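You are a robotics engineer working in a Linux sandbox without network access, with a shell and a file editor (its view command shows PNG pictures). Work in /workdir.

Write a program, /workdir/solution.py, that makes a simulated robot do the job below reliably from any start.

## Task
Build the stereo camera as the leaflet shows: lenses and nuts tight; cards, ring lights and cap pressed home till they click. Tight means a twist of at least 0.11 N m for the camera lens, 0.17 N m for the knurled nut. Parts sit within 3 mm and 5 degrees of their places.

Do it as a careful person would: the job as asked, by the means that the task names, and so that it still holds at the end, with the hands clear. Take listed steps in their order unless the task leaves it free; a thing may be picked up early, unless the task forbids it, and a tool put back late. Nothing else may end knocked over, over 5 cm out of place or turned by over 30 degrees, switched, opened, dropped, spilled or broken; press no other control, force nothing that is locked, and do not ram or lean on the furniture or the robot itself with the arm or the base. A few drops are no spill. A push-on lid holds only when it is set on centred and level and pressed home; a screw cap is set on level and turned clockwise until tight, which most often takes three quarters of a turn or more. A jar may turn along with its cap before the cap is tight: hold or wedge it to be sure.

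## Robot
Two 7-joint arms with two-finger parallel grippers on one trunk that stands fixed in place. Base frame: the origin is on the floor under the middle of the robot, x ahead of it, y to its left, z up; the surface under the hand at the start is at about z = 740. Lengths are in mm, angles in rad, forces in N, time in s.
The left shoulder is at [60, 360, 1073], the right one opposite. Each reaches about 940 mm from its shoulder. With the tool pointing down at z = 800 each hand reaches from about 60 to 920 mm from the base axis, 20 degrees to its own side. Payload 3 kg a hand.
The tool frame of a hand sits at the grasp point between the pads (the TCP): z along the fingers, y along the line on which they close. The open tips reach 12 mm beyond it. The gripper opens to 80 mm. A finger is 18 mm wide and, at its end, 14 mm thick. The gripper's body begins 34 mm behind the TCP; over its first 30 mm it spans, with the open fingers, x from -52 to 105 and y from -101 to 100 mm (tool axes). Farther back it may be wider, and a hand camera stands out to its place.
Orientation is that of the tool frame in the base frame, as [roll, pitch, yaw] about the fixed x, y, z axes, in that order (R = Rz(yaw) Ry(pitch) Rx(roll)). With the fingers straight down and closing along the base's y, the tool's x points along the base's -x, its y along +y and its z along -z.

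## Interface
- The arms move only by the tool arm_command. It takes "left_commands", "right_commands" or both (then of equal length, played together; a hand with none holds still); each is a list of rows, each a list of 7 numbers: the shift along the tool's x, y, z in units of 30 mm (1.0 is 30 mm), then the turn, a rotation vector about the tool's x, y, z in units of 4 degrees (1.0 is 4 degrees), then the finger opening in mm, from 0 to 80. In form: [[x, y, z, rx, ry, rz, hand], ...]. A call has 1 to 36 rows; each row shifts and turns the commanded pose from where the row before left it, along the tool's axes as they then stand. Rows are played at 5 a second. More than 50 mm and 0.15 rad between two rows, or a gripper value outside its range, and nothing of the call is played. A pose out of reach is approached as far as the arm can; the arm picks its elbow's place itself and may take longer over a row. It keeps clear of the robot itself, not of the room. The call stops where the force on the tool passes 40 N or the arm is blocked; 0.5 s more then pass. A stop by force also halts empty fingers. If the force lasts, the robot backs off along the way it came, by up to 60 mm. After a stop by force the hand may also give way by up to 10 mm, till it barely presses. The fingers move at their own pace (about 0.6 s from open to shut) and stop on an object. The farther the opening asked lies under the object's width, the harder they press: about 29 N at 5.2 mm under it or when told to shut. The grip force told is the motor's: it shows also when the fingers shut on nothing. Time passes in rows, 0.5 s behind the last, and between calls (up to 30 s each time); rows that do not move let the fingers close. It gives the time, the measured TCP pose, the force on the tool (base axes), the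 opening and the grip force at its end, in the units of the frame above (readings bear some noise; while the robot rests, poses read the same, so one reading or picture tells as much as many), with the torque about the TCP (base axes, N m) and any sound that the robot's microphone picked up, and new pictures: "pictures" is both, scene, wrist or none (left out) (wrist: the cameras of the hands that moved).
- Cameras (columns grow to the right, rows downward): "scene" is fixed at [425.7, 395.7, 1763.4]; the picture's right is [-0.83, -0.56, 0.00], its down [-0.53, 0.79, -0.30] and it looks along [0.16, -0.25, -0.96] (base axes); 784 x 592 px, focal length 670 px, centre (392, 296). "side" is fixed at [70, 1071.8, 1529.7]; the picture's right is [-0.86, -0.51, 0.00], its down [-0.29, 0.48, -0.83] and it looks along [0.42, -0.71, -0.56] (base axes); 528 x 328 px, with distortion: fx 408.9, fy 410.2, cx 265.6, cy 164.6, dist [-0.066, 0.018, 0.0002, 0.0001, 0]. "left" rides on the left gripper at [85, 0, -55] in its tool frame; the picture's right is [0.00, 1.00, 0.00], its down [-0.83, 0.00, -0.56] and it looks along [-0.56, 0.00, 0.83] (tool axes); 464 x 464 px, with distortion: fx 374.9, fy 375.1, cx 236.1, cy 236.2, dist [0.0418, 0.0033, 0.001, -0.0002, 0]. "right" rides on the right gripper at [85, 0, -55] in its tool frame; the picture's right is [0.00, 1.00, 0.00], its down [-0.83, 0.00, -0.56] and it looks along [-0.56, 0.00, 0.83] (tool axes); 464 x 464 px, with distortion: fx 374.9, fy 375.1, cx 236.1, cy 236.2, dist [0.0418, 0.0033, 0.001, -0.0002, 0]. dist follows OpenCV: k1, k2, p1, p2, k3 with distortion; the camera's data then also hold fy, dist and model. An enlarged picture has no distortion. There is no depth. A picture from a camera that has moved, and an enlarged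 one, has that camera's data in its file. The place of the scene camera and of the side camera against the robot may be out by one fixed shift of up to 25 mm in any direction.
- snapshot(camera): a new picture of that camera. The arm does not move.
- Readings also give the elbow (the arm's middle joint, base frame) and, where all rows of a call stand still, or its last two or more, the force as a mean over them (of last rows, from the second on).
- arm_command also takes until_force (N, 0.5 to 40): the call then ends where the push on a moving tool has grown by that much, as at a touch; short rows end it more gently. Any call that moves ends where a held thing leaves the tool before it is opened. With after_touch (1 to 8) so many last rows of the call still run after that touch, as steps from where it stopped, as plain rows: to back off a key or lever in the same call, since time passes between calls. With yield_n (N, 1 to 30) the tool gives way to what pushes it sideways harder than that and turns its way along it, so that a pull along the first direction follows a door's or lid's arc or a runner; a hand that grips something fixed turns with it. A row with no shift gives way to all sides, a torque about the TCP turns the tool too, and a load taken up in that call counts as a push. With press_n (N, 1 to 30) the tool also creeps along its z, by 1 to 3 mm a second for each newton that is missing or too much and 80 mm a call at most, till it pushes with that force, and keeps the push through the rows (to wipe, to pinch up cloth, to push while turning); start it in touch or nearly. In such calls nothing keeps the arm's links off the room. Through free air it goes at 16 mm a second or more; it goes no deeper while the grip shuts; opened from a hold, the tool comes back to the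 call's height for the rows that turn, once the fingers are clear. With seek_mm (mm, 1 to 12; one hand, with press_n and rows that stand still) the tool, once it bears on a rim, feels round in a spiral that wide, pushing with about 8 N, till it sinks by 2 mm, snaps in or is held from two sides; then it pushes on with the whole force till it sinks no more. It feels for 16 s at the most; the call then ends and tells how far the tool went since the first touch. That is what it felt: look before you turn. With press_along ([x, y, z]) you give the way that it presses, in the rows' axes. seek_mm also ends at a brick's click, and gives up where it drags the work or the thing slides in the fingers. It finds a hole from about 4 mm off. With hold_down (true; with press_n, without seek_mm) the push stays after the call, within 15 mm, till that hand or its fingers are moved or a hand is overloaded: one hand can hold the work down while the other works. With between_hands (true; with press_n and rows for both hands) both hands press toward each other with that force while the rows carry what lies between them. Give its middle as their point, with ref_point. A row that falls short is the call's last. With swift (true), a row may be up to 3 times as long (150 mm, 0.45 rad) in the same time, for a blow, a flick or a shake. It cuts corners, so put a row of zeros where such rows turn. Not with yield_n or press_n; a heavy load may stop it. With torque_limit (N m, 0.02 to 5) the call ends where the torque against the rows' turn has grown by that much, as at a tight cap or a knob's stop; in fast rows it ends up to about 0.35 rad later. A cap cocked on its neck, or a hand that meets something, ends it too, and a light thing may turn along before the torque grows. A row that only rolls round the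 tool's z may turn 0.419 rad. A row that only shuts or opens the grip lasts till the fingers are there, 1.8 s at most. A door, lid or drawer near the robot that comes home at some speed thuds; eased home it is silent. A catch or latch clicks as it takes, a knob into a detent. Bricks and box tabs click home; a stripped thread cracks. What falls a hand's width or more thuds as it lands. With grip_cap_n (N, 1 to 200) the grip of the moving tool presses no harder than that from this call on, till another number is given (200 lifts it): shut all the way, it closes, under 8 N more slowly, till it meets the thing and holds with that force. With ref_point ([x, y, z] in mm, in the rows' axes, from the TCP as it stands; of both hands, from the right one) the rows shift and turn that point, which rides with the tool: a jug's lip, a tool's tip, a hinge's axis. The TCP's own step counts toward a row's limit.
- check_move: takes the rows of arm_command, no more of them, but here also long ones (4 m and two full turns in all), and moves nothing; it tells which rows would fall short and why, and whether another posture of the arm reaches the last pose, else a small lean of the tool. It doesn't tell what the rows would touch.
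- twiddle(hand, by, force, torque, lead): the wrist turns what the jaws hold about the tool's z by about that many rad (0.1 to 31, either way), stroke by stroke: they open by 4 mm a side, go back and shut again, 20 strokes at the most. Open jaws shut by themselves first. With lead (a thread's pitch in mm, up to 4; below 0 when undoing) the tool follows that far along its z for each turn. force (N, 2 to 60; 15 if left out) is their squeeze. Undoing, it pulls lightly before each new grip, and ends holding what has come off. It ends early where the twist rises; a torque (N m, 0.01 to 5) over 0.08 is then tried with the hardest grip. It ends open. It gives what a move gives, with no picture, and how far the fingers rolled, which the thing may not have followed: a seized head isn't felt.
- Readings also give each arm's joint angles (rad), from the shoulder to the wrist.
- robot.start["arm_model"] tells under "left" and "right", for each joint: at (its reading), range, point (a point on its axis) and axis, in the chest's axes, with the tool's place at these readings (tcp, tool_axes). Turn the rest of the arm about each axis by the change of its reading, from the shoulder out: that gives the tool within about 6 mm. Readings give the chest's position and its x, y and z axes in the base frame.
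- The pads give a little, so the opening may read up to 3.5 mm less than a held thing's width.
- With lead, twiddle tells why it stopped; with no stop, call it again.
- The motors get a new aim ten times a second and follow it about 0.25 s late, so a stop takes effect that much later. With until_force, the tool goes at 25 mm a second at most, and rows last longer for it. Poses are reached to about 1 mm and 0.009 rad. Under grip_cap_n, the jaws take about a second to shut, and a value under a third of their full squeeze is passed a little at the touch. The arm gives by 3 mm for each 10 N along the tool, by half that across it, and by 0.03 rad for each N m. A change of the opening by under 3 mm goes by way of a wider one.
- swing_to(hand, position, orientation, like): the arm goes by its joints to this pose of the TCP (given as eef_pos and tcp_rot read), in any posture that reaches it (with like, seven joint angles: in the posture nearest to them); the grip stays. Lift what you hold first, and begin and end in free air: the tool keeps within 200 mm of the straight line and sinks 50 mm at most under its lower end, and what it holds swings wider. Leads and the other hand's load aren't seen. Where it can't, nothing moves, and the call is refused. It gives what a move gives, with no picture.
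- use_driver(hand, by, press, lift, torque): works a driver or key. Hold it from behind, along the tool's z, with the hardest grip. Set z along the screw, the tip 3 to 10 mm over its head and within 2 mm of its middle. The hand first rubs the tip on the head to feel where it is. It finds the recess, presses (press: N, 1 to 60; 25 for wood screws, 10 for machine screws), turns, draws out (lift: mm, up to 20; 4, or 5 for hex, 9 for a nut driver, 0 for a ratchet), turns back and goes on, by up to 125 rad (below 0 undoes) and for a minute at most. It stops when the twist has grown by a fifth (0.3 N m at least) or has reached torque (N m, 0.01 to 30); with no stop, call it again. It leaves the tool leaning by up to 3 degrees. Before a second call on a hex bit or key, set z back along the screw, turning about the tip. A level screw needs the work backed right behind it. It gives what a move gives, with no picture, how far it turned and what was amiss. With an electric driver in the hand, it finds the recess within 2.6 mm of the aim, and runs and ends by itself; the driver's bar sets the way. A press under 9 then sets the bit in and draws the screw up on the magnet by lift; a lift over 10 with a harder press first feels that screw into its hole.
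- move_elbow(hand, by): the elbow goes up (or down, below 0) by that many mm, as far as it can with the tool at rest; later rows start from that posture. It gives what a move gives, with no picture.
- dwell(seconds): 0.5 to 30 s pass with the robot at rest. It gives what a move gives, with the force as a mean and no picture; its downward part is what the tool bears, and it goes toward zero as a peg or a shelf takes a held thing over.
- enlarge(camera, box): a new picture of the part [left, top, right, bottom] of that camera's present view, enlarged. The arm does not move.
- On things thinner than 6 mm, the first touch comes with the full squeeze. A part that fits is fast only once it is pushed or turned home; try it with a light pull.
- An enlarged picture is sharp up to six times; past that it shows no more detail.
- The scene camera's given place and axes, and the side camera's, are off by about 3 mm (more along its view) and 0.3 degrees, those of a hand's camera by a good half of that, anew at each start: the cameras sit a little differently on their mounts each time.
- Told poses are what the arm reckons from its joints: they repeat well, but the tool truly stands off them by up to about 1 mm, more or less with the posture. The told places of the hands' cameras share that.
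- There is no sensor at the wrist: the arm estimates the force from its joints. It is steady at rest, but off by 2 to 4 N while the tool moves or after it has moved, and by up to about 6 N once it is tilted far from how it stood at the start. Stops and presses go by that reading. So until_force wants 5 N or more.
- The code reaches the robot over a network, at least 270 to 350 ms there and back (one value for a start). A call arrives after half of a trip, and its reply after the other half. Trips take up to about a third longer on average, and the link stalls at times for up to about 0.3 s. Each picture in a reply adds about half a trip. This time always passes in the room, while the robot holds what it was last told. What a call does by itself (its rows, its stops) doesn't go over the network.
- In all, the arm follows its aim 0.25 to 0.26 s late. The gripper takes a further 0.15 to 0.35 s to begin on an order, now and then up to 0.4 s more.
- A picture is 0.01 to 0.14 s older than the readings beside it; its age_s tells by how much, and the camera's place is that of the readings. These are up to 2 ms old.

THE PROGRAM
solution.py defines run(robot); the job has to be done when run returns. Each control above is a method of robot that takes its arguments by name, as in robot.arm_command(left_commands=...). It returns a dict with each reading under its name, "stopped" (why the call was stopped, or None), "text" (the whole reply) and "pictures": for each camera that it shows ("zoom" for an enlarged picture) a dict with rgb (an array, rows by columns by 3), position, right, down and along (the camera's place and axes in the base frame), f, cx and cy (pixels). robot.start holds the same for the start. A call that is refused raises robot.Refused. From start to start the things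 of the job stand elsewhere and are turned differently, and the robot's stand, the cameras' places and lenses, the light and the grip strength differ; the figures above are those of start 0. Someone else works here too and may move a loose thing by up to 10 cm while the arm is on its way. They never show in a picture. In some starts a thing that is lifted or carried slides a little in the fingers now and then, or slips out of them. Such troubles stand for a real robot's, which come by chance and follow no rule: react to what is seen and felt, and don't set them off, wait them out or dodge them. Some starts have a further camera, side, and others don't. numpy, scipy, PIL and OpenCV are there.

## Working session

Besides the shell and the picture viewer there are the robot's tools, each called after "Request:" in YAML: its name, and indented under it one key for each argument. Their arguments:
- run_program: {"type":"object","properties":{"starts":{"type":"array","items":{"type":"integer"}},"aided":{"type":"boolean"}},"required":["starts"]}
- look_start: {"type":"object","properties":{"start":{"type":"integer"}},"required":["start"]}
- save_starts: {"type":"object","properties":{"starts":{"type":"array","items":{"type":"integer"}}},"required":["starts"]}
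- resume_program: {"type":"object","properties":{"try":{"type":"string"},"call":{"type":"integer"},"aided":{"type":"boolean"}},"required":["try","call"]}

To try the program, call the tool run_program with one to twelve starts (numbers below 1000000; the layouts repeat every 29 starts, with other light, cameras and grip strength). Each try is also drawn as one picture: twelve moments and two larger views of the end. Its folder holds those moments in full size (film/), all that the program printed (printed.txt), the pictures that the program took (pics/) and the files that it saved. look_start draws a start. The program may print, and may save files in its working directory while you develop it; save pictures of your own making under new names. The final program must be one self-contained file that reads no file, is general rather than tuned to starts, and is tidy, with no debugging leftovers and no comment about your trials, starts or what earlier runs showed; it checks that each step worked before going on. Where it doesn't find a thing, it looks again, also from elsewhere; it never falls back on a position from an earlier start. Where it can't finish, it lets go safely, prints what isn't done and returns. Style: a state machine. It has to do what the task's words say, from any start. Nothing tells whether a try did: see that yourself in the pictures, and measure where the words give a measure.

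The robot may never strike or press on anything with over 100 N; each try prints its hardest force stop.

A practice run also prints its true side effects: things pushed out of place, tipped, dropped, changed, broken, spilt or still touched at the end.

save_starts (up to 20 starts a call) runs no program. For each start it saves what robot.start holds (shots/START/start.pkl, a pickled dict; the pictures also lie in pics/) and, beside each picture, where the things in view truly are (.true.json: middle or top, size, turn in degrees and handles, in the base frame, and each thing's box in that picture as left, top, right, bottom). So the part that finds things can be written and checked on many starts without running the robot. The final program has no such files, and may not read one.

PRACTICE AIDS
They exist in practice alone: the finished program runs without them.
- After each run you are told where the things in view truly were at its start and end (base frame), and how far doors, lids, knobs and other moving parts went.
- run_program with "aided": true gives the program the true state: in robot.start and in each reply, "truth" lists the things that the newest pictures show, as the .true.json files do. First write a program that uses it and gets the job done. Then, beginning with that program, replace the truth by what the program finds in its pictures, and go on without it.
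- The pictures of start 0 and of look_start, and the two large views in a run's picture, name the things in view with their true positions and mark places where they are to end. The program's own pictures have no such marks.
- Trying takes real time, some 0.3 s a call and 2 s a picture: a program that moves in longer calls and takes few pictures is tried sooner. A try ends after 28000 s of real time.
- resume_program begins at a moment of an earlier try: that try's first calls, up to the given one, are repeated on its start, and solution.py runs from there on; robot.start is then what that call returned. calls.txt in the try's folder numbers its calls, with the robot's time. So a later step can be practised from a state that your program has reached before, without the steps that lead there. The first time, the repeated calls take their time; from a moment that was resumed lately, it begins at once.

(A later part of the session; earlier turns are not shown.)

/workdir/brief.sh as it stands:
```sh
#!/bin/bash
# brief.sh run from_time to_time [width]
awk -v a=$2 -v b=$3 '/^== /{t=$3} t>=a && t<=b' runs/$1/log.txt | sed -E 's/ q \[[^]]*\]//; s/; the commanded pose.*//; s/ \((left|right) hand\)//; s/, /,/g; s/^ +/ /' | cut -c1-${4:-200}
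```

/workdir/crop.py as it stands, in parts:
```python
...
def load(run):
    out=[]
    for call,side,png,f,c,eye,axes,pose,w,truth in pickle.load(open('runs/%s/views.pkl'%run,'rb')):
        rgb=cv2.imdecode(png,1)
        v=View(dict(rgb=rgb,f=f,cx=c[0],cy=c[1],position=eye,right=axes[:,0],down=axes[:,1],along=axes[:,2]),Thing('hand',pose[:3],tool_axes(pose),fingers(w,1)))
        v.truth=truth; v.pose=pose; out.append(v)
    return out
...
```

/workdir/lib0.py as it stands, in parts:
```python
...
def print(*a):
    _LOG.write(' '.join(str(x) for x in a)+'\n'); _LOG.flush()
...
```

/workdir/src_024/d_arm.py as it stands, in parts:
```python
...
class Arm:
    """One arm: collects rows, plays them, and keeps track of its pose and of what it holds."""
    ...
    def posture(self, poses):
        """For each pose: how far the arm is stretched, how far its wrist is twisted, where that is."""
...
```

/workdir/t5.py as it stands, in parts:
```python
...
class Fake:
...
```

```bash
cd /workdir; cat /tmp/t7.out; for s in 0 1 8 17; do echo "--- $s"; grep -E "^(R |!!|end|   (plan .* hood|identify|STALE))|grip_" runs/026_start$s/log.txt | sed -E 's/ q \[[^]]*\]//; s/, /,/g; s/\.[0-9]+//g; s/guess.*truth/T/; s/Setback the fingers did not get hold of the/NOHOLD/' | cut -c1-130 | head -${1:-48}; done
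```

```text
3 lens true [604.0, -48.0, 755.0] 180 got [636.5 -30.4 755.7] 180 sure 0.76 BAD
14 cube true [520.0, 423.0, 759.0] 0 got [511.8 375.1 754.8] 90 sure 0.70 BAD
blue card   n  7 bad 0 sure min 0.69 med 0.85 err med 1.1 max 2.0 t 2.2
cap         n 10 bad 0 sure min 0.66 med 0.96 err med 0.9 max 1.4 t 1.6
cube        n 19 bad 1 sure min 0.70 med 0.82 err med 1.1 max 48.8 t 1.8
filter      n 23 bad 0 sure min 0.75 med 0.92 err med 0.6 max 2.0 t 1.8
green card  n  9 bad 0 sure min 0.74 med 0.81 err med 0.7 max 1.6 t 2.1
hood        n  7 bad 0 sure min 0.76 med 0.84 err med 1.0 max 2.3 t 3.9
lens        n 17 bad 1 sure min 0.51 med 0.83 err med 0.9 max 37.0 t 2.0
nut         n 18 bad 0 sure min 0.60 med 0.78 err med 1.1 max 1.6 t 1.9
projector   n 10 bad 0 sure min 0.72 med 0.85 err med 1.0 max 1.8 t 1.8
ring light  n 23 bad 0 sure min 0.73 med 0.95 err med 0.8 max 1.6 t 1.9
--- 0
   plan left hood step 53 [774,220,805,-112,0,0] -> [559,180,817,-91,0,0] cost 0 cpu 0
R standing 1 46
R lay left [770,221,832,157,55,0] [759,243,771,22,-35,0]
   . 34 61 l 2 {'grip_': 200} [769,222,832] F [0,-1,2] Tz 0 w 21 29 
   identify hood sure 0 [807,264,767] lean 90 T [807,264,767] yaw 114 tilt 90 foot 740
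   plan left hood tumble 19 [760,243,769,-156,46,-0] -> [760,243,834,-66,-39,0] cost 26 cpu 0
   . 52 101 l 2 {'grip_': 200} [761,243,768] F [0,-0,1] Tz 0 w 21 28 
   identify hood sure 0 [759,246,767] lean 90 T [759,247,767] yaw -154 tilt 90 foot 740
   plan left hood tumble 19 [737,292,769,115,46,0] -> [756,248,834,-34,-39,0] cost 32 cpu 0
!! grasp NOHOLD hood 
   identify hood sure 0 [759,246,767] lean 90 T [760,247,767] yaw -154 tilt 90 foot 740
   plan left hood tumble 19 [737,292,769,115,46,-0] -> [756,248,834,-34,-39,0] cost 36 cpu 0
   . 98 195 l 2 {'grip_': 200} [737,292,769] F [-0,-2,1] Tz 0 w 21 29 
   identify hood sure 0 [757,246,767] lean 90 T [758,247,767] yaw 56 tilt 90 foot 740
   plan left hood tumble 19 [716,274,769,-33,-34,0] -> [716,274,834,146,51,0] cost 38 cpu 0
!! grasp NOHOLD hood 
   identify hood sure 0 [757,245,767] lean 90 T [758,246,767] yaw 56 tilt 90 foot 740
   plan left hood tumble 19 [716,273,769,-33,-34,-0] -> [716,273,834,146,51,0] cost 44 cpu 0
!! grasp NOHOLD hood 
   identify hood sure 0 [759,246,767] lean 90 T [759,246,767] yaw 56 tilt 90 foot 740
   plan left hood tumble 19 [717,274,769,-34,-34,0] -> [717,274,834,145,51,0] cost 50 cpu 0
!! grasp NOHOLD hood 
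   identify hood sure 0 [759,245,767] lean 90 T [759,246,767] yaw 56 tilt 90 foot 740
   plan left hood tumble 19 [717,273,769,-34,-34,-0] -> [717,273,834,145,51,0] cost 56 cpu 0
!! grasp NOHOLD hood 
   identify hood sure 0 [760,246,767] lean 90 T [760,247,767] yaw 56 tilt 90 foot 740
   plan left hood tumble 19 [718,274,769,-34,-34,-0] -> [718,274,834,145,51,0] cost 62 cpu 0
   . 228 437 l 2 {'grip_': 200} [718,275,769] F [0,-1,1] Tz 0 w 21 29 
   identify hood sure 0 [754,250,782] lean 0 T [754,251,782] yaw -124 tilt 0 foot 740
   plan left hood step 53 [754,250,805,-124,0,0] -> [559,180,817,-91,0,0] cost 0 cpu 0
R standing 2 467
R lay left [750,253,832,145,55,0] [814,88,771,29,-35,0]
   . 247 485 l 2 {'grip_': 200} [749,252,832] F [1,-1,5] Tz 0 w 21 28 
!! set_down Setback the hood has left the fingers 
   identify hood sure 0 [855,117,767] lean 90 T [855,117,767] yaw 128 tilt 90 foot 740
R ear [802,247,767,-51,0,-0] [756,248,767,-51,-0,0]
   . 279 546 l 2 {'grip_': 200} [802,247,767] F [0,-0,1] Tz 0 w 4 28 
   identify hood sure 0 [808,117,767] lean 90 T [808,117,767] yaw 128 tilt 90 foot 740
   plan left hood tumble 19 [768,85,769,-141,46,-0] -> [768,85,834,-81,-39,0] cost 26 cpu 0
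!! grasp NOHOLD hood 
   identify hood sure 0 [809,117,767] lean 90 T [809,117,767] yaw 128 tilt 90 foot 740
   plan left hood tumble 41 [722,144,769,-141,46,-0] -> [722,144,834,-111,-39,0] cost 29 cpu 0
   . 327 641 l 2 {'grip_': 200} [722,143,769] F [2,-0,2] Tz 0 w 41 29 
   identify hood sure 0 [792,116,767] lean 90 T [792,117,767] yaw 156 tilt 90 foot 740
   plan left hood tumble 41 [744,193,769,65,46,-0] -> [744,193,834,35,-39,0] cost 31 cpu 0
   . 345 679 l 2 {'grip_': 200} [744,193,769] F [-0,-3,1] Tz 0 w 40 28 
   identify hood sure 0 [817,154,782] lean 0 T [817,154,782] yaw 126 tilt 0 foot 740
   plan left hood step 53 [817,154,805,-53,0,0] -> [558,180,817,-91,0,0] cost 1 cpu 0
--- 1
   plan left hood step 53 [720,0,805,-90,0,0] -> [578,221,817,-86,0,0] cost 0 cpu 0
R standing 1 46
R lay left [716,0,832,-180,55,0] [744,-10,771,-95,-35,0]
   . 34 57 l 2 {'grip_': 200} [714,2,832] F [-2,-1,-0] Tz -0 w 22 28 
   identify hood sure 0 [741,-62,767] lean 90 T [741,-62,767] yaw -3 tilt 90 foot 740
   plan left hood tumble 19 [744,-11,769,87,46,-0] -> [744,-11,834,-2,-39,0] cost 30 cpu 0
!! grasp NOHOLD hood 
   identify hood sure 0 [741,-63,767] lean 90 T [741,-63,767] yaw -3 tilt 90 foot 740
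   plan left hood tumble 19 [744,-12,769,-93,-34,-0] -> [744,-12,834,-153,51,0] cost 35 cpu 0
!! grasp NOHOLD hood 
   identify hood sure 0 [741,-63,767] lean 90 T [741,-64,767] yaw -3 tilt 90 foot 740
   plan left hood tumble 19 [744,-13,769,86,46,-0] -> [744,-13,834,26,-39,0] cost 36 cpu 0
   . 115 223 l 2 {'grip_': 200} [743,-12,769] F [-1,0,-1] Tz 0 w 22 29 
   identify hood sure 0 [775,0,767] lean 90 T [775,1,767] yaw -62 tilt 90 foot 740
   plan left hood tumble 19 [730,-22,769,-152,46,0] -> [730,-22,832,-92,-44,0] cost 27 cpu 0
   . 139 279 l 2 {'grip_': 200} [728,-22,768] F [-2,0,-1] Tz -0 w 22 28 
   identify hood sure 0 [730,-82,767] lean 90 T [730,-82,767] yaw -5 tilt 90 foot 740
   plan left hood tumble 19 [734,-31,769,85,46,-0] -> [734,-31,834,25,-39,0] cost 36 cpu 0
!! grasp NOHOLD hood 
   identify hood sure 0 [730,-82,767] lean 90 T [730,-82,767] yaw -5 tilt 90 foot 740
   plan left hood tumble 19 [734,-32,769,-94,-34,0] -> [734,-32,834,-154,51,0] cost 41 cpu 0
!! grasp NOHOLD hood 
   identify hood sure 0 [729,-82,767] lean 90 T [729,-83,767] yaw -5 tilt 90 foot 740
   plan left hood tumble 19 [733,-32,769,85,46,-0] -> [733,-32,834,25,-39,0] cost 42 cpu 0
!! grasp NOHOLD hood 
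   identify hood sure 0 [729,-82,767] lean 90 T [729,-83,767] yaw -5 tilt 90 foot 740
   plan left hood tumble 19 [733,-32,769,-94,-34,0] -> [733,-32,834,-154,51,0] cost 47 cpu 0
!! grasp NOHOLD hood 
   identify hood sure 0 [729,-83,767] lean 90 T [730,-84,767] yaw -5 tilt 90 foot 740
   plan left hood tumble 19 [734,-32,769,85,46,-0] -> [734,-32,834,25,-39,0] cost 46 cpu 0
!! grasp NOHOLD hood 
   identify hood sure 0 [729,-84,767] lean 90 T [730,-84,767] yaw -5 tilt 90 foot 740
   plan left hood tumble 19 [734,-33,769,85,46,0] -> [734,-33,834,25,-39,0] cost 52 cpu 0
!! grasp NOHOLD hood 
   identify hood sure 0 [730,-84,767] lean 90 T [730,-85,767] yaw -5 tilt 90 foot 740
   plan left hood tumble 19 [734,-34,769,-94,-34,-0] -> [734,-34,834,-154,51,0] cost 53 cpu 0
   . 336 659 l 2 {'grip_': 200} [732,-34,768] F [-0,1,-1] Tz 0 w 21 29 
   identify hood sure 0 [753,-25,782] lean 0 T [753,-26,782] yaw -64 tilt 0 foot 740
   plan right hood step 53 [753,-25,805,115,0,0] -> [578,221,817,93,0,0] cost 1 cpu 0
R standing 2 687
R lay right [752,-26,833,25,-40,0] [542,-306,767,166,50,0]
   . 355 702 r 2 {'grip_': 200} [752,-26,833] F [1,1,5] Tz 0 w 22 28 
   identify hood sure 0 [593,-319,767] lean 90 T [593,-319,767] yaw 77 tilt 90 foot 740
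R ear [601,-459,767,76,0,-0] [596,-392,767,76,-0,0]
   . 373 748 r 2 {'grip_': 200} [600,-459,767] F [-0,-1,0] Tz 0 w 4 28 
   identify hood sure 0 [588,-251,767] lean 90 T [588,-251,767] yaw 77 tilt 90 foot 740
   plan right hood tumble 19 [538,-239,769,166,46,0] -> [538,-239,834,136,-39,0] cost 25 cpu 0
!! grasp NOHOLD hood 
--- 8
   plan left hood step 53 [772,79,805,-101,0,0] -> [614,-142,817,-94,0,0] cost 0 cpu 0
R standing 1 47
R lay left [767,80,832,-191,55,0] [783,271,771,-5,-35,0]
   . 34 59 l 2 {'grip_': 200} [768,79,832] F [0,1,2] Tz -0 w 21 26 
   identify hood sure 0 [834,266,767] lean 90 T [834,266,767] yaw -96 tilt 90 foot 740
   plan left hood tumble 19 [784,271,769,-6,-34,-0] -> [724,152,834,-96,51,0] cost 40 cpu 0
!! grasp NOHOLD hood 
   identify hood sure 0 [835,267,767] lean 90 T [835,267,767] yaw -96 tilt 90 foot 740
   plan left hood tumble 19 [785,272,769,-6,-34,0] -> [724,152,834,-96,51,0] cost 46 cpu 0
!! grasp NOHOLD hood 
   identify hood sure 0 [836,267,767] lean 90 T [836,268,767] yaw -96 tilt 90 foot 740
   plan left hood tumble 19 [786,273,769,-6,-34,-0] -> [724,152,834,-96,51,0] cost 52 cpu 0
!! grasp NOHOLD hood 
   identify hood sure 0 [837,267,767] lean 90 T [836,268,767] yaw -96 tilt 90 foot 740
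   plan left hood tumble 19 [787,273,769,-6,-34,0] -> [724,152,834,-96,51,0] cost 58 cpu 0
   . 136 244 l 2 {'grip_': 200} [786,273,768] F [-0,0,1] Tz -0 w 22 27 
   identify hood sure 0 [725,166,782] lean 0 T [725,167,782] yaw 173 tilt 0 foot 740
   plan left hood step 53 [725,166,805,-6,0,0] -> [613,-141,817,-94,0,0] cost 0 cpu 0
R standing 2 269
R lay left [725,167,833,-96,-40,0] [710,-30,767,-189,50,0]
   . 154 286 l 2 {'grip_': 200} [724,165,833] F [1,1,4] Tz -0 w 21 27 
!! set_down Setback the left arm was stopped in row 6 (left hand): the arm was blocked (forearm on something outside) 
   STALE
   STALE
   STALE
   STALE
   STALE
   plan left hood step 53 [725,165,805,-7,0,0] -> [613,-141,817,-94,0,0] cost 0 cpu 0
R standing 3 334
R lay left [726,166,833,-97,-40,0] [772,441,767,-127,50,0]
   . 185 351 l 2 {'grip_': 200} [726,166,833] F [0,1,1] Tz -0 w 9 0 ['hardest press of base,trunk or arm so far: 45 N','stops so f
!! grasp NOHOLD hood 
   identify hood sure 0 [780,119,782] lean 0 T [780,119,782] yaw 172 tilt 0 foot 740
   plan left hood step 53 [780,119,805,-7,0,0] -> [613,-142,817,-94,0,0] cost 0 cpu 0
R standing 4 390
end 399 0
--- 17
   plan right hood step 53 [733,-85,805,98,0,0] -> [607,1,817,84,0,0] cost 0 cpu 0
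R standing 1 45
R lay left [732,-85,833,8,-40,0] [723,-7,767,-205,50,0]
   . 34 57 l 2 {'grip_': 200} [735,-84,833] F [-0,-0,-0] Tz -0 w 21 36 
   identify hood sure 0 [772,-30,767] lean 90 T [771,-31,767] yaw 64 tilt 90 foot 740
   plan right hood tumble 19 [726,-8,769,154,46,-0] -> [726,-8,834,4,-39,0] cost 28 cpu 0
!! grasp NOHOLD hood 
   identify hood sure 0 [772,-30,767] lean 90 T [771,-31,767] yaw 64 tilt 90 foot 740
   plan left hood tumble 19 [726,-8,769,-205,46,0] -> [756,-40,834,-25,-39,0] cost 32 cpu 0
!! grasp NOHOLD hood 
   identify hood sure 0 [773,-30,767] lean 90 T [772,-31,767] yaw 64 tilt 90 foot 740
   plan right hood tumble 19 [727,-8,769,154,46,-0] -> [727,-8,834,4,-39,0] cost 34 cpu 0
!! grasp NOHOLD hood 
   identify hood sure 0 [774,-29,767] lean 90 T [773,-30,767] yaw 64 tilt 90 foot 740
   plan left hood tumble 19 [728,-7,769,-205,46,0] -> [756,-40,834,-25,-39,0] cost 38 cpu 0
!! grasp NOHOLD hood 
   identify hood sure 0 [774,-30,767] lean 90 T [774,-31,767] yaw 64 tilt 90 foot 740
   plan right hood tumble 19 [729,-7,769,154,46,-0] -> [729,-7,834,4,-39,0] cost 40 cpu 0
!! grasp NOHOLD hood 
   identify hood sure 0 [776,-30,767] lean 90 T [774,-31,767] yaw 64 tilt 90 foot 740
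   plan left hood tumble 19 [732,-8,769,-26,-22,0] -> [732,-8,832,-176,63,0] cost 44 cpu 0
!! grasp NOHOLD hood 
   identify hood sure 0 [776,-30,767] lean 90 T [775,-31,767] yaw 64 tilt 90 foot 740
   plan left hood tumble 19 [730,-8,769,-205,46,0] -> [756,-40,834,-25,-39,0] cost 44 cpu 0
!! grasp NOHOLD hood 
   identify hood sure 0 [777,-31,767] lean 90 T [776,-32,767] yaw 64 tilt 90 foot 740
   plan right hood tumble 19 [731,-8,769,153,46,-0] -> [731,-8,834,3,-39,0] cost 46 cpu 0
!! grasp NOHOLD hood 
   identify hood sure 0 [778,-31,767] lean 90 T [776,-32,767] yaw 64 tilt 90 foot 740
   plan right hood tumble 19 [735,-10,769,-26,-12,0] -> [724,-104,832,153,69,0] cost 50 cpu 0
   plan right hood tumble 19 [734,-10,769,-26,-12,0] -> [724,-168,832,123,69,0] cost 50 cpu 0
   plan right hood tumble 19 [732,-9,769,-26,-22,0] -> [724,-72,832,153,63,0] cost 46 cpu 0
!! grasp NOHOLD hood 
   identify hood sure 0 [778,-31,767] lean 90 T [777,-31,767] yaw 64 tilt 90 foot 740
   plan left hood tumble 19 [734,-9,769,-26,-22,-0] -> [734,-9,832,-176,63,0] cost 50 cpu 0
!! grasp NOHOLD hood 
   identify hood sure 0 [779,-31,767] lean 90 T [778,-31,767] yaw 64 tilt 90 foot 740
   plan left hood tumble 19 [733,-8,769,-206,46,0] -> [756,-40,834,-26,-39,0] cost 50 cpu 0
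   plan right hood tumble 19 [733,-7,769,153,46,0] -> [733,-7,834,3,-39,0] cost 52 cpu 0
   plan right hood tumble 19 [736,-9,769,-26,-22,-0] -> [724,-72,832,153,63,0] cost 52 cpu 0
!! grasp NOHOLD hood 
   identify hood sure 0 [781,-30,767] lean 90 T [780,-31,767] yaw 64 tilt 90 foot 740
   plan left hood tumble 19 [735,-7,769,-206,46,-0] -> [756,-40,834,-26,-39,0] cost 56 cpu 0
   plan right hood tumble 19 [734,-7,769,153,46,-0] -> [734,-7,834,3,-39,0] cost 58 cpu 0
   plan left hood tumble 19 [738,-9,769,-26,-12,0] -> [738,-9,832,-176,69,0] cost 59 cpu 0
   plan right hood tumble 19 [737,-9,769,-26,-12,0] -> [724,-136,832,153,69,0] cost 62 cpu 0
   plan right hood tumble 19 [736,-8,769,-26,-22,0] -> [724,-72,832,153,63,0] cost 59 cpu 0
   . 408 735 r 2 {'grip_': 200} [736,-7,769] F [1,1,-0] Tz -0 w 21 36 
```

```bash
cd /workdir && ./brief.sh 026_start0 88 150 170 | grep -v best_fit | head -50; ./brief.sh 026_start8 286 335 200 | grep -v best_fit | head -40
```

```text
== grasp 94.6 0
 . 50 97.6 l 3  [760.9,243.1,814.6] F [1.7,1.7,0.6] Tz 0.02 w 32.9 0.1 
 . 51 100.3 l 9 {'until': 10} [761.2,243.3,768.9] F [0.8,0.0,0.8] Tz 0.19 w 32.9 0.0 
 . 52 101.8 l 2 {'grip_': 200} [761.1,243.4,768.9] F [0.4,-0.1,1.0] Tz 0.22 w 21.9 28.7 
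== carry 101.8 0
 . 53 107.7 l 25  [760.8,243.0,867.6] F [-0.3,-2.4,-3.3] Tz 0.11 w 21.9 29.0 
== set_down 107.7 0
 . 54 109.0 l 2  [760.7,243.1,867.6] F [-0.2,-2.7,-3.0] Tz 0.11 w 21.9 29.2 
 . 55 111.1 l 6 {'until': 9} [760.7,243.6,841.1] F [-0.5,-1.2,-0.4] Tz 0.13 w 21.9 29.4 
 . 56 113.5 l 7 {'until': 6} [761.2,243.8,833.3] F [0.8,-1.1,0.5] Tz -0.1 w 21.9 29.0 ["stopped in row 7: force
== put_down 113.5 0
 . 57 116.5 l 9  [760.4,243.2,864.0] F [-0.3,-0.6,-1.3] Tz -0.02 w 27.8 0.0 
== choose 116.5 0
== examine 116.5 0
 . 58 119.5 l 10  [722.6,176.5,1044.6] F [-0.3,-1.3,1.5] Tz 0.03 w 27.8 0.0 
 look 17 [722.6,176.5,1044.6,60.88,0.17,0.21]
 . 60 122.7 l 9  [716.1,308.4,1043.9] F [-1.1,0.1,-0.8] Tz 0.06 w 27.8 0.0 
 look 18 [716.1,308.4,1043.9,-54.46,0.0,-0.32]
 . 62 126.0 l 9  [834.5,260.1,1043.0] F [-0.9,0.5,0.5] Tz -0.06 w 27.8 0.0 
 look 19 [834.5,260.1,1043.0,-169.4,-0.63,-0.15]
 identify hood sure 0.97 [759.54,246.83,767.0] lean 90 guess [760.05,245.23,782.0] truth [759.0,247.0,767.0] yaw -154.0 tilt 90 foot 740.0
== choose 126.0 0
 plan left hood tumble 19.8 [737.27,292.69,769.0,115.9,46.0,0.0] -> [756.0,248.0,834.97,-34.1,-39.5,0.0] cost 32.09 cpu 0.18
== approach 126.0 0
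 . 64 136.3 l 20  [737.2,292.4,859.2] F [-0.3,-2.2,0.7] Tz 0.25 w 32.9 0.0 
 look 20 [737.2,292.4,859.2,115.96,46.12,0.42]
 fit approach hood 1 score 0.74 n 196 moved [-0.39,-0.83,0.0] [0.0,0.0,0.02] at [777.5,208.22,767.0] -154.1 truth [759.0,247.0,767.0] yaw -154.0 tilt 90 foot 740.0
== grasp 136.3 0
 . 68 139.2 l 3  [736.6,290.9,814.2] F [0.1,-3.0,-0.7] Tz 0.22 w 32.9 0.2 
 . 69 141.3 l 10 {'until': 10} [736.6,291.4,797.4] F [-0.8,-1.9,0.1] Tz 0.15 w 32.9 0.0 ["stopped in row 6: force
!! grasp Setback the fingers did not get hold of the hood 
== recover 141.3 0
 . 70 143.9 l 6  [737.0,291.2,847.4] F [0.9,-1.4,-2.4] Tz -0.16 w 40.9 0.1 
 . 71 145.4 r 3  [419.7,-569.5,1040.4] F [-0.2,0.6,0.8] Tz -0.07 w 80.0 0.0 
== survey 145.4 0
 . 72 148.1 l 9  [620.2,479.6,1151.2] F [-0.7,-2.6,0.2] Tz -0.11 w 40.9 0.1 
 look 21 [620.2,479.6,1151.2,-0.0,20.11,-0.09]
 . 74 150.5 l 5  [741.0,299.4,1099.6] F [0.7,-0.3,-0.3] Tz 0.21 w 40.9 0.0 
 look 22 [741.0,299.4,1099.6,0.26,0.34,0.09]
 . 76 152.8 l 4  [620.7,178.5,1150.7] F [-1.4,-1.8,0.1] Tz -0.07 w 40.9 0.0 
 look 23 [620.7,178.5,1150.7,0.12,20.0,0.09]
 . 78 155.9 l 8  [419.5,569.6,1041.5] F [-0.5,-3.5,-0.1] Tz -0.01 w 40.9 0.0 
 . 79 158.7 r 6  [619.2,-341.2,1150.7] F [-0.1,-0.7,1.0] Tz -0.21 w 80.0 0.0 
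 look 24 [619.2,-341.2,1150.7,-0.05,20.11,0.19]
 . 81 161.3 r 5  [739.4,-160.2,1100.9] F [-2.0,1.0,-0.4] Tz -0.05 w 80.0 0.1 
 look 25 [739.4,-160.2,1100.9,-0.09,0.0,0.21]
 . 83 163.4 r 3  [619.5,-100.9,1150.8] F [-0.5,2.3,1.8] Tz 0.08 w 80.0 0.0 
 look 26 [619.5,-100.9,1150.8,-0.05,20.11,0.19]
 found [('base',559,181,89),('green',725,409,91),('blue ',725,469,90),('ring ',538,-25,0),('ring ',491,-150,0),('proje',832,428,50),('cube',591,381,59),('cube',845,498,-2
== carry 286.0 0
 . 155 292.4 l 27  [710.2,-30.4,859.6] F [-0.2,-0.7,-0.6] Tz -0.03 w 21.9 26.9 
== set_down 292.4 0
 . 156 293.6 l 2  [710.4,-30.9,837.8] F [-0.4,0.9,-0.2] Tz -0.19 w 21.9 26.5 
 . 157 297.1 l 13 {'until': 9} [711.4,-32.1,777.8] F [-0.6,-1.1,-0.7] Tz 0.11 w 21.9 27.0 ['the left forearm leant on something,up to 24 N']
 . 158 299.1 l 7 {'until': 6} [711.6,-31.1,777.5] F [-0.1,1.0,-0.8] Tz -0.19 w 21.9 27.4 ['the left forearm leant on something,up to 45 N','hardest press of base,trunk or arm so far: 45 N','stops so f
!! set_down Setback the left arm was stopped in row 6: the arm was blocked (forearm on something outside) 
== recover 299.1 0
 STALE
== carry 299.1 0
 . 159 305.8 l 29  [726.1,166.2,925.1] F [2.0,1.0,-0.3] Tz -0.13 w 21.9 27.1 ['the left forearm leant on something,up to 7 N','hardest press of base,trunk or arm so far: 45 N','stops so far: 1']
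 look 51 [726.1,166.2,925.1,-97.19,-39.99,0.16]
 STALE
== set_down 305.8 0
 . 161 308.5 l 3  [726.2,164.4,904.1] F [0.3,0.6,-1.3] Tz -0.03 w 21.9 26.5 ['hardest press of base,trunk or arm so far: 45 N','stops so far: 1']
 . 162 312.0 l 13 {'until': 9} [726.0,163.7,839.3] F [0.5,1.2,-0.9] Tz 0.0 w 21.9 26.9 ['hardest press of base,trunk or arm so far: 45 N','stops so far: 1']
 . 163 314.4 l 7 {'until': 6} [725.5,163.4,834.1] F [0.3,1.1,-0.9] Tz -0.1 w 21.9 27.0 ['hardest press of base,trunk or arm so far: 45 N','stops so far: 1',"stopped in row 7: force
 STALE
== put_down 314.4 0
 . 164 317.3 l 7  [725.2,163.7,857.5] F [0.1,1.8,-1.1] Tz -0.21 w 27.9 0.0 ['hardest press of base,trunk or arm so far: 45 N','stops so far: 1']
 STALE
== choose 317.3 0
 STALE
== survey 317.3 0
 . 165 319.8 l 8  [619.2,479.7,1150.3] F [1.0,0.3,1.0] Tz 0.01 w 27.9 0.1 ['hardest press of base,trunk or arm so far: 45 N','stops so far: 1']
 look 52 [619.2,479.7,1150.3,0.06,19.82,-0.09]
 . 167 322.4 l 5  [739.6,299.5,1099.8] F [0.3,1.4,1.1] Tz -0.04 w 27.9 0.0 ['hardest press of base,trunk or arm so far: 45 N','stops so far: 1']
 look 53 [739.6,299.5,1099.8,0.21,0.06,-0.09]
 . 169 324.7 l 4  [620.2,179.8,1150.3] F [1.0,1.0,-0.6] Tz -0.19 w 27.9 0.1 ['hardest press of base,trunk or arm so far: 45 N','stops so far: 1']
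 look 54 [620.2,179.8,1150.3,0.08,20.0,0.03]
 . 171 327.8 l 8  [418.7,568.8,1040.2] F [0.4,-0.7,-0.8] Tz -0.02 w 27.9 0.0 ['hardest press of base,trunk or arm so far: 45 N','stops so far: 1']
 . 172 329.9 r 6  [620.1,-339.2,1149.4] F [0.1,-1.1,0.9] Tz 0.09 w 80.0 0.0 ['hardest press of base,trunk or arm so far: 45 N','stops so far: 1']
 look 55 [620.1,-339.2,1149.4,0.46,20.11,0.09]
 . 174 332.3 r 5  [739.4,-159.2,1099.1] F [0.4,0.1,-0.4] Tz 0.06 w 80.0 0.1 ['hardest press of base,trunk or arm so far: 45 N','stops so far: 1']
 look 56 [739.4,-159.2,1099.1,0.09,0.11,-0.03]
 . 176 334.4 r 3  [619.2,-99.8,1150.2] F [1.4,-0.1,0.4] Tz -0.01 w 80.0 0.0 ['hardest press of base,trunk or arm so far: 45 N','stops so far: 1']
 look 57 [619.2,-99.8,1150.2,0.35,19.82,-0.09]
 found [('base',614,-142,-94),('green',724,259,89),('blue ',724,320,91),('ring ',806,-278,0),('ring ',504,-50,0),('proje',536,282,40),('cube',623,347,69),('cube',518,45,52),('filte',508,-437,0),('filt
== calibrate 334.4 0
 mounts [0.58,0.1,2.96,-0.05,-0.02,-0.03] [-0.83,1.27,0.81,0.0,-0.08,-0.04]
```

```bash
cd /workdir && export OMP_NUM_THREADS=1 && grep -E "^   \. 15[5-8] " runs/026_start8/log.txt | cut -c1-170; grep -h -i "leant" runs/0[12]*/log.txt | cut -c1-220 | sed -E 's/F \[.*q \[/q [/' | head -20; python - <<'EOF'
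from t5 import *
st=pickle.load(open('/workdir/shots/0/start.pkl','rb')); arm=Arm(Fake(st),'left')
p=np.array([[711.6,-31.1,777.5,-189.5,50,0]]); print(arm.posture(p))
M=st['arm_model']['left']; print({k:(v if k!='joints' else len(v)) for k,v in M.items()} if isinstance(M,dict) else M)
EOF
```

```text
   . 155 292.4 l 27  [710.2, -30.4, 859.6] F [-0.2, -0.7, -0.6] Tz -0.03 w 21.9 26.9 q [1.2, 1.0, -0.8, 1.8, -0.3, -0.2, -2.0] 
   . 156 293.6 l 2  [710.4, -30.9, 837.8] F [-0.4, 0.9, -0.2] Tz -0.19 w 21.9 26.5 q [1.2, 1.0, -0.8, 1.8, -0.3, -0.2, -2.0] 
   . 157 297.1 l 13 {'until': 9} [711.4, -32.1, 777.8] F [-0.6, -1.1, -0.7] Tz 0.11 w 21.9 27.0 q [1.2, 1.2, -0.8, 1.7, -0.3, -0.3, -2.0] ['the left forearm leant on some
   . 158 299.1 l 7 {'until': 6} [711.6, -31.1, 777.5] F [-0.1, 1.0, -0.8] Tz -0.19 w 21.9 27.4 q [1.2, 1.2, -0.8, 1.7, -0.3, -0.3, -2.0] ['the left forearm leant on somet
   . 157 297.1 l 13 {'until': 9} [711.4, -32.1, 777.8] q [1.2, 1.2, -0.8, 1.7, -0.3, -0.3, -2.0] ['the left forearm leant on something, up to 24 N']
   . 158 299.1 l 7 {'until': 6} [711.6, -31.1, 777.5] q [1.2, 1.2, -0.8, 1.7, -0.3, -0.3, -2.0] ['the left forearm leant on something, up to 45 N', 'hardest press of base, trunk o
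   . 159 305.8 l 29  [726.1, 166.2, 925.1] q [0.2, 0.6, -0.1, 1.6, 0.9, 1.1, -2.1] ['the left forearm leant on something, up to 7 N', 'hardest press of base, trunk or arm so far: 4
(array([590.668942]), array([-45.68426081]), array([[604.57082035,  50.65013877, 957.65179576]]))
{'at': [0.02775, -0.307, 0.01379, 2.47645, 0.00454, 0.97162, 0.0377], 'range': [[-2.86234, 2.86234], [-1.72788, 1.72788], [-2.86234, 2.86234], [0.10472, 3.03687], [-2.86234, 2.86234], [-0.57596, 3.12414], [-3.64774, 2.07694]], 'point': [[60.0, 360.0, 0.0], [60.0, 360.0, 0.0], [-35.4, 362.6, 301.2], [43.1, 359.3, 326.2], [406.6, 345.1, 177.9], [406.6, 345.1, 177.9], [494.5, 341.8, 70.9]], 'axis': [[0.0, 0.0, -1.0], [0.0277, 0.9996, 0.0], [0.302, -0.0084, -0.9533], [0.0408, 0.9992, 0.0042], [-0.8255, 0.0314, 0.5636], [0.0383, 0.9993, 0.0004], [-0.0004, -0.0004, 1.0]], 'slides': [False, False, False, False, False, False, False], 'tcp': [494.6, 341.8, -29.1], 'tool_axes': [[-1.0, 0.0005, -0.0004], [0.0005, 1.0, 0.0004], [0.0004, 0.0004, -1.0]]}
```

```bash
cd /workdir && ls && wc -l src/* && cat build.sh
```

```text
__pycache__
brief.sh
build.sh
collect1.py
crop.py
dev.py
drops.py
ed.py
exp2.py
exp3.py
exp_common.py
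exp_drop.py
exp_head.py
exp_hood.py
exp_nut.py
exp_slip.py
fake.py
fin.py
leaf.py
lib0.py
lib1.py
meas.py
mont.py
pics
rat.py
rect.py
runs
sd.py
sd2.py
short.sh
shots
slides.py
slips.py
solution.py
src
src_017
src_019
src_024
start0
t1.py
t10.py
t11.py
t12.py
t13.py
t14.py
t2.py
t3.py
t4.py
t5.py
t6.py
t7.py
t8.py
t9.py
tab.py
v
viewdata.py
viewsurvey.py
why.sh
   267 src/a_shapes.py
   248 src/b_vision.py
   197 src/c_survey.py
   206 src/c_tumbled.py
   220 src/d_arm.py
   534 src/e_plan.py
   594 src/f_build.py
    77 src/z_debug.py
  2343 total
#!/bin/bash
# build.sh [debug] [extra file]
cd /workdir
cat src/[a-y]_*.py > solution.py
if [ "$1" = debug ]; then
  echo "STATES_TO_LOG = [n for n in 'survey calibrate choose examine sight approach grasp carry set_down put_down fasten start_thread spin ratchet tighten push_home inspect tick_off recover finish'.split() if hasattr(Builder, n)]" >> solution.py
  cat src/z_debug.py >> solution.py
  [ -n "$2" ] && cat $2 >> solution.py
fi
python -m py_compile solution.py && wc -l solution.py
```

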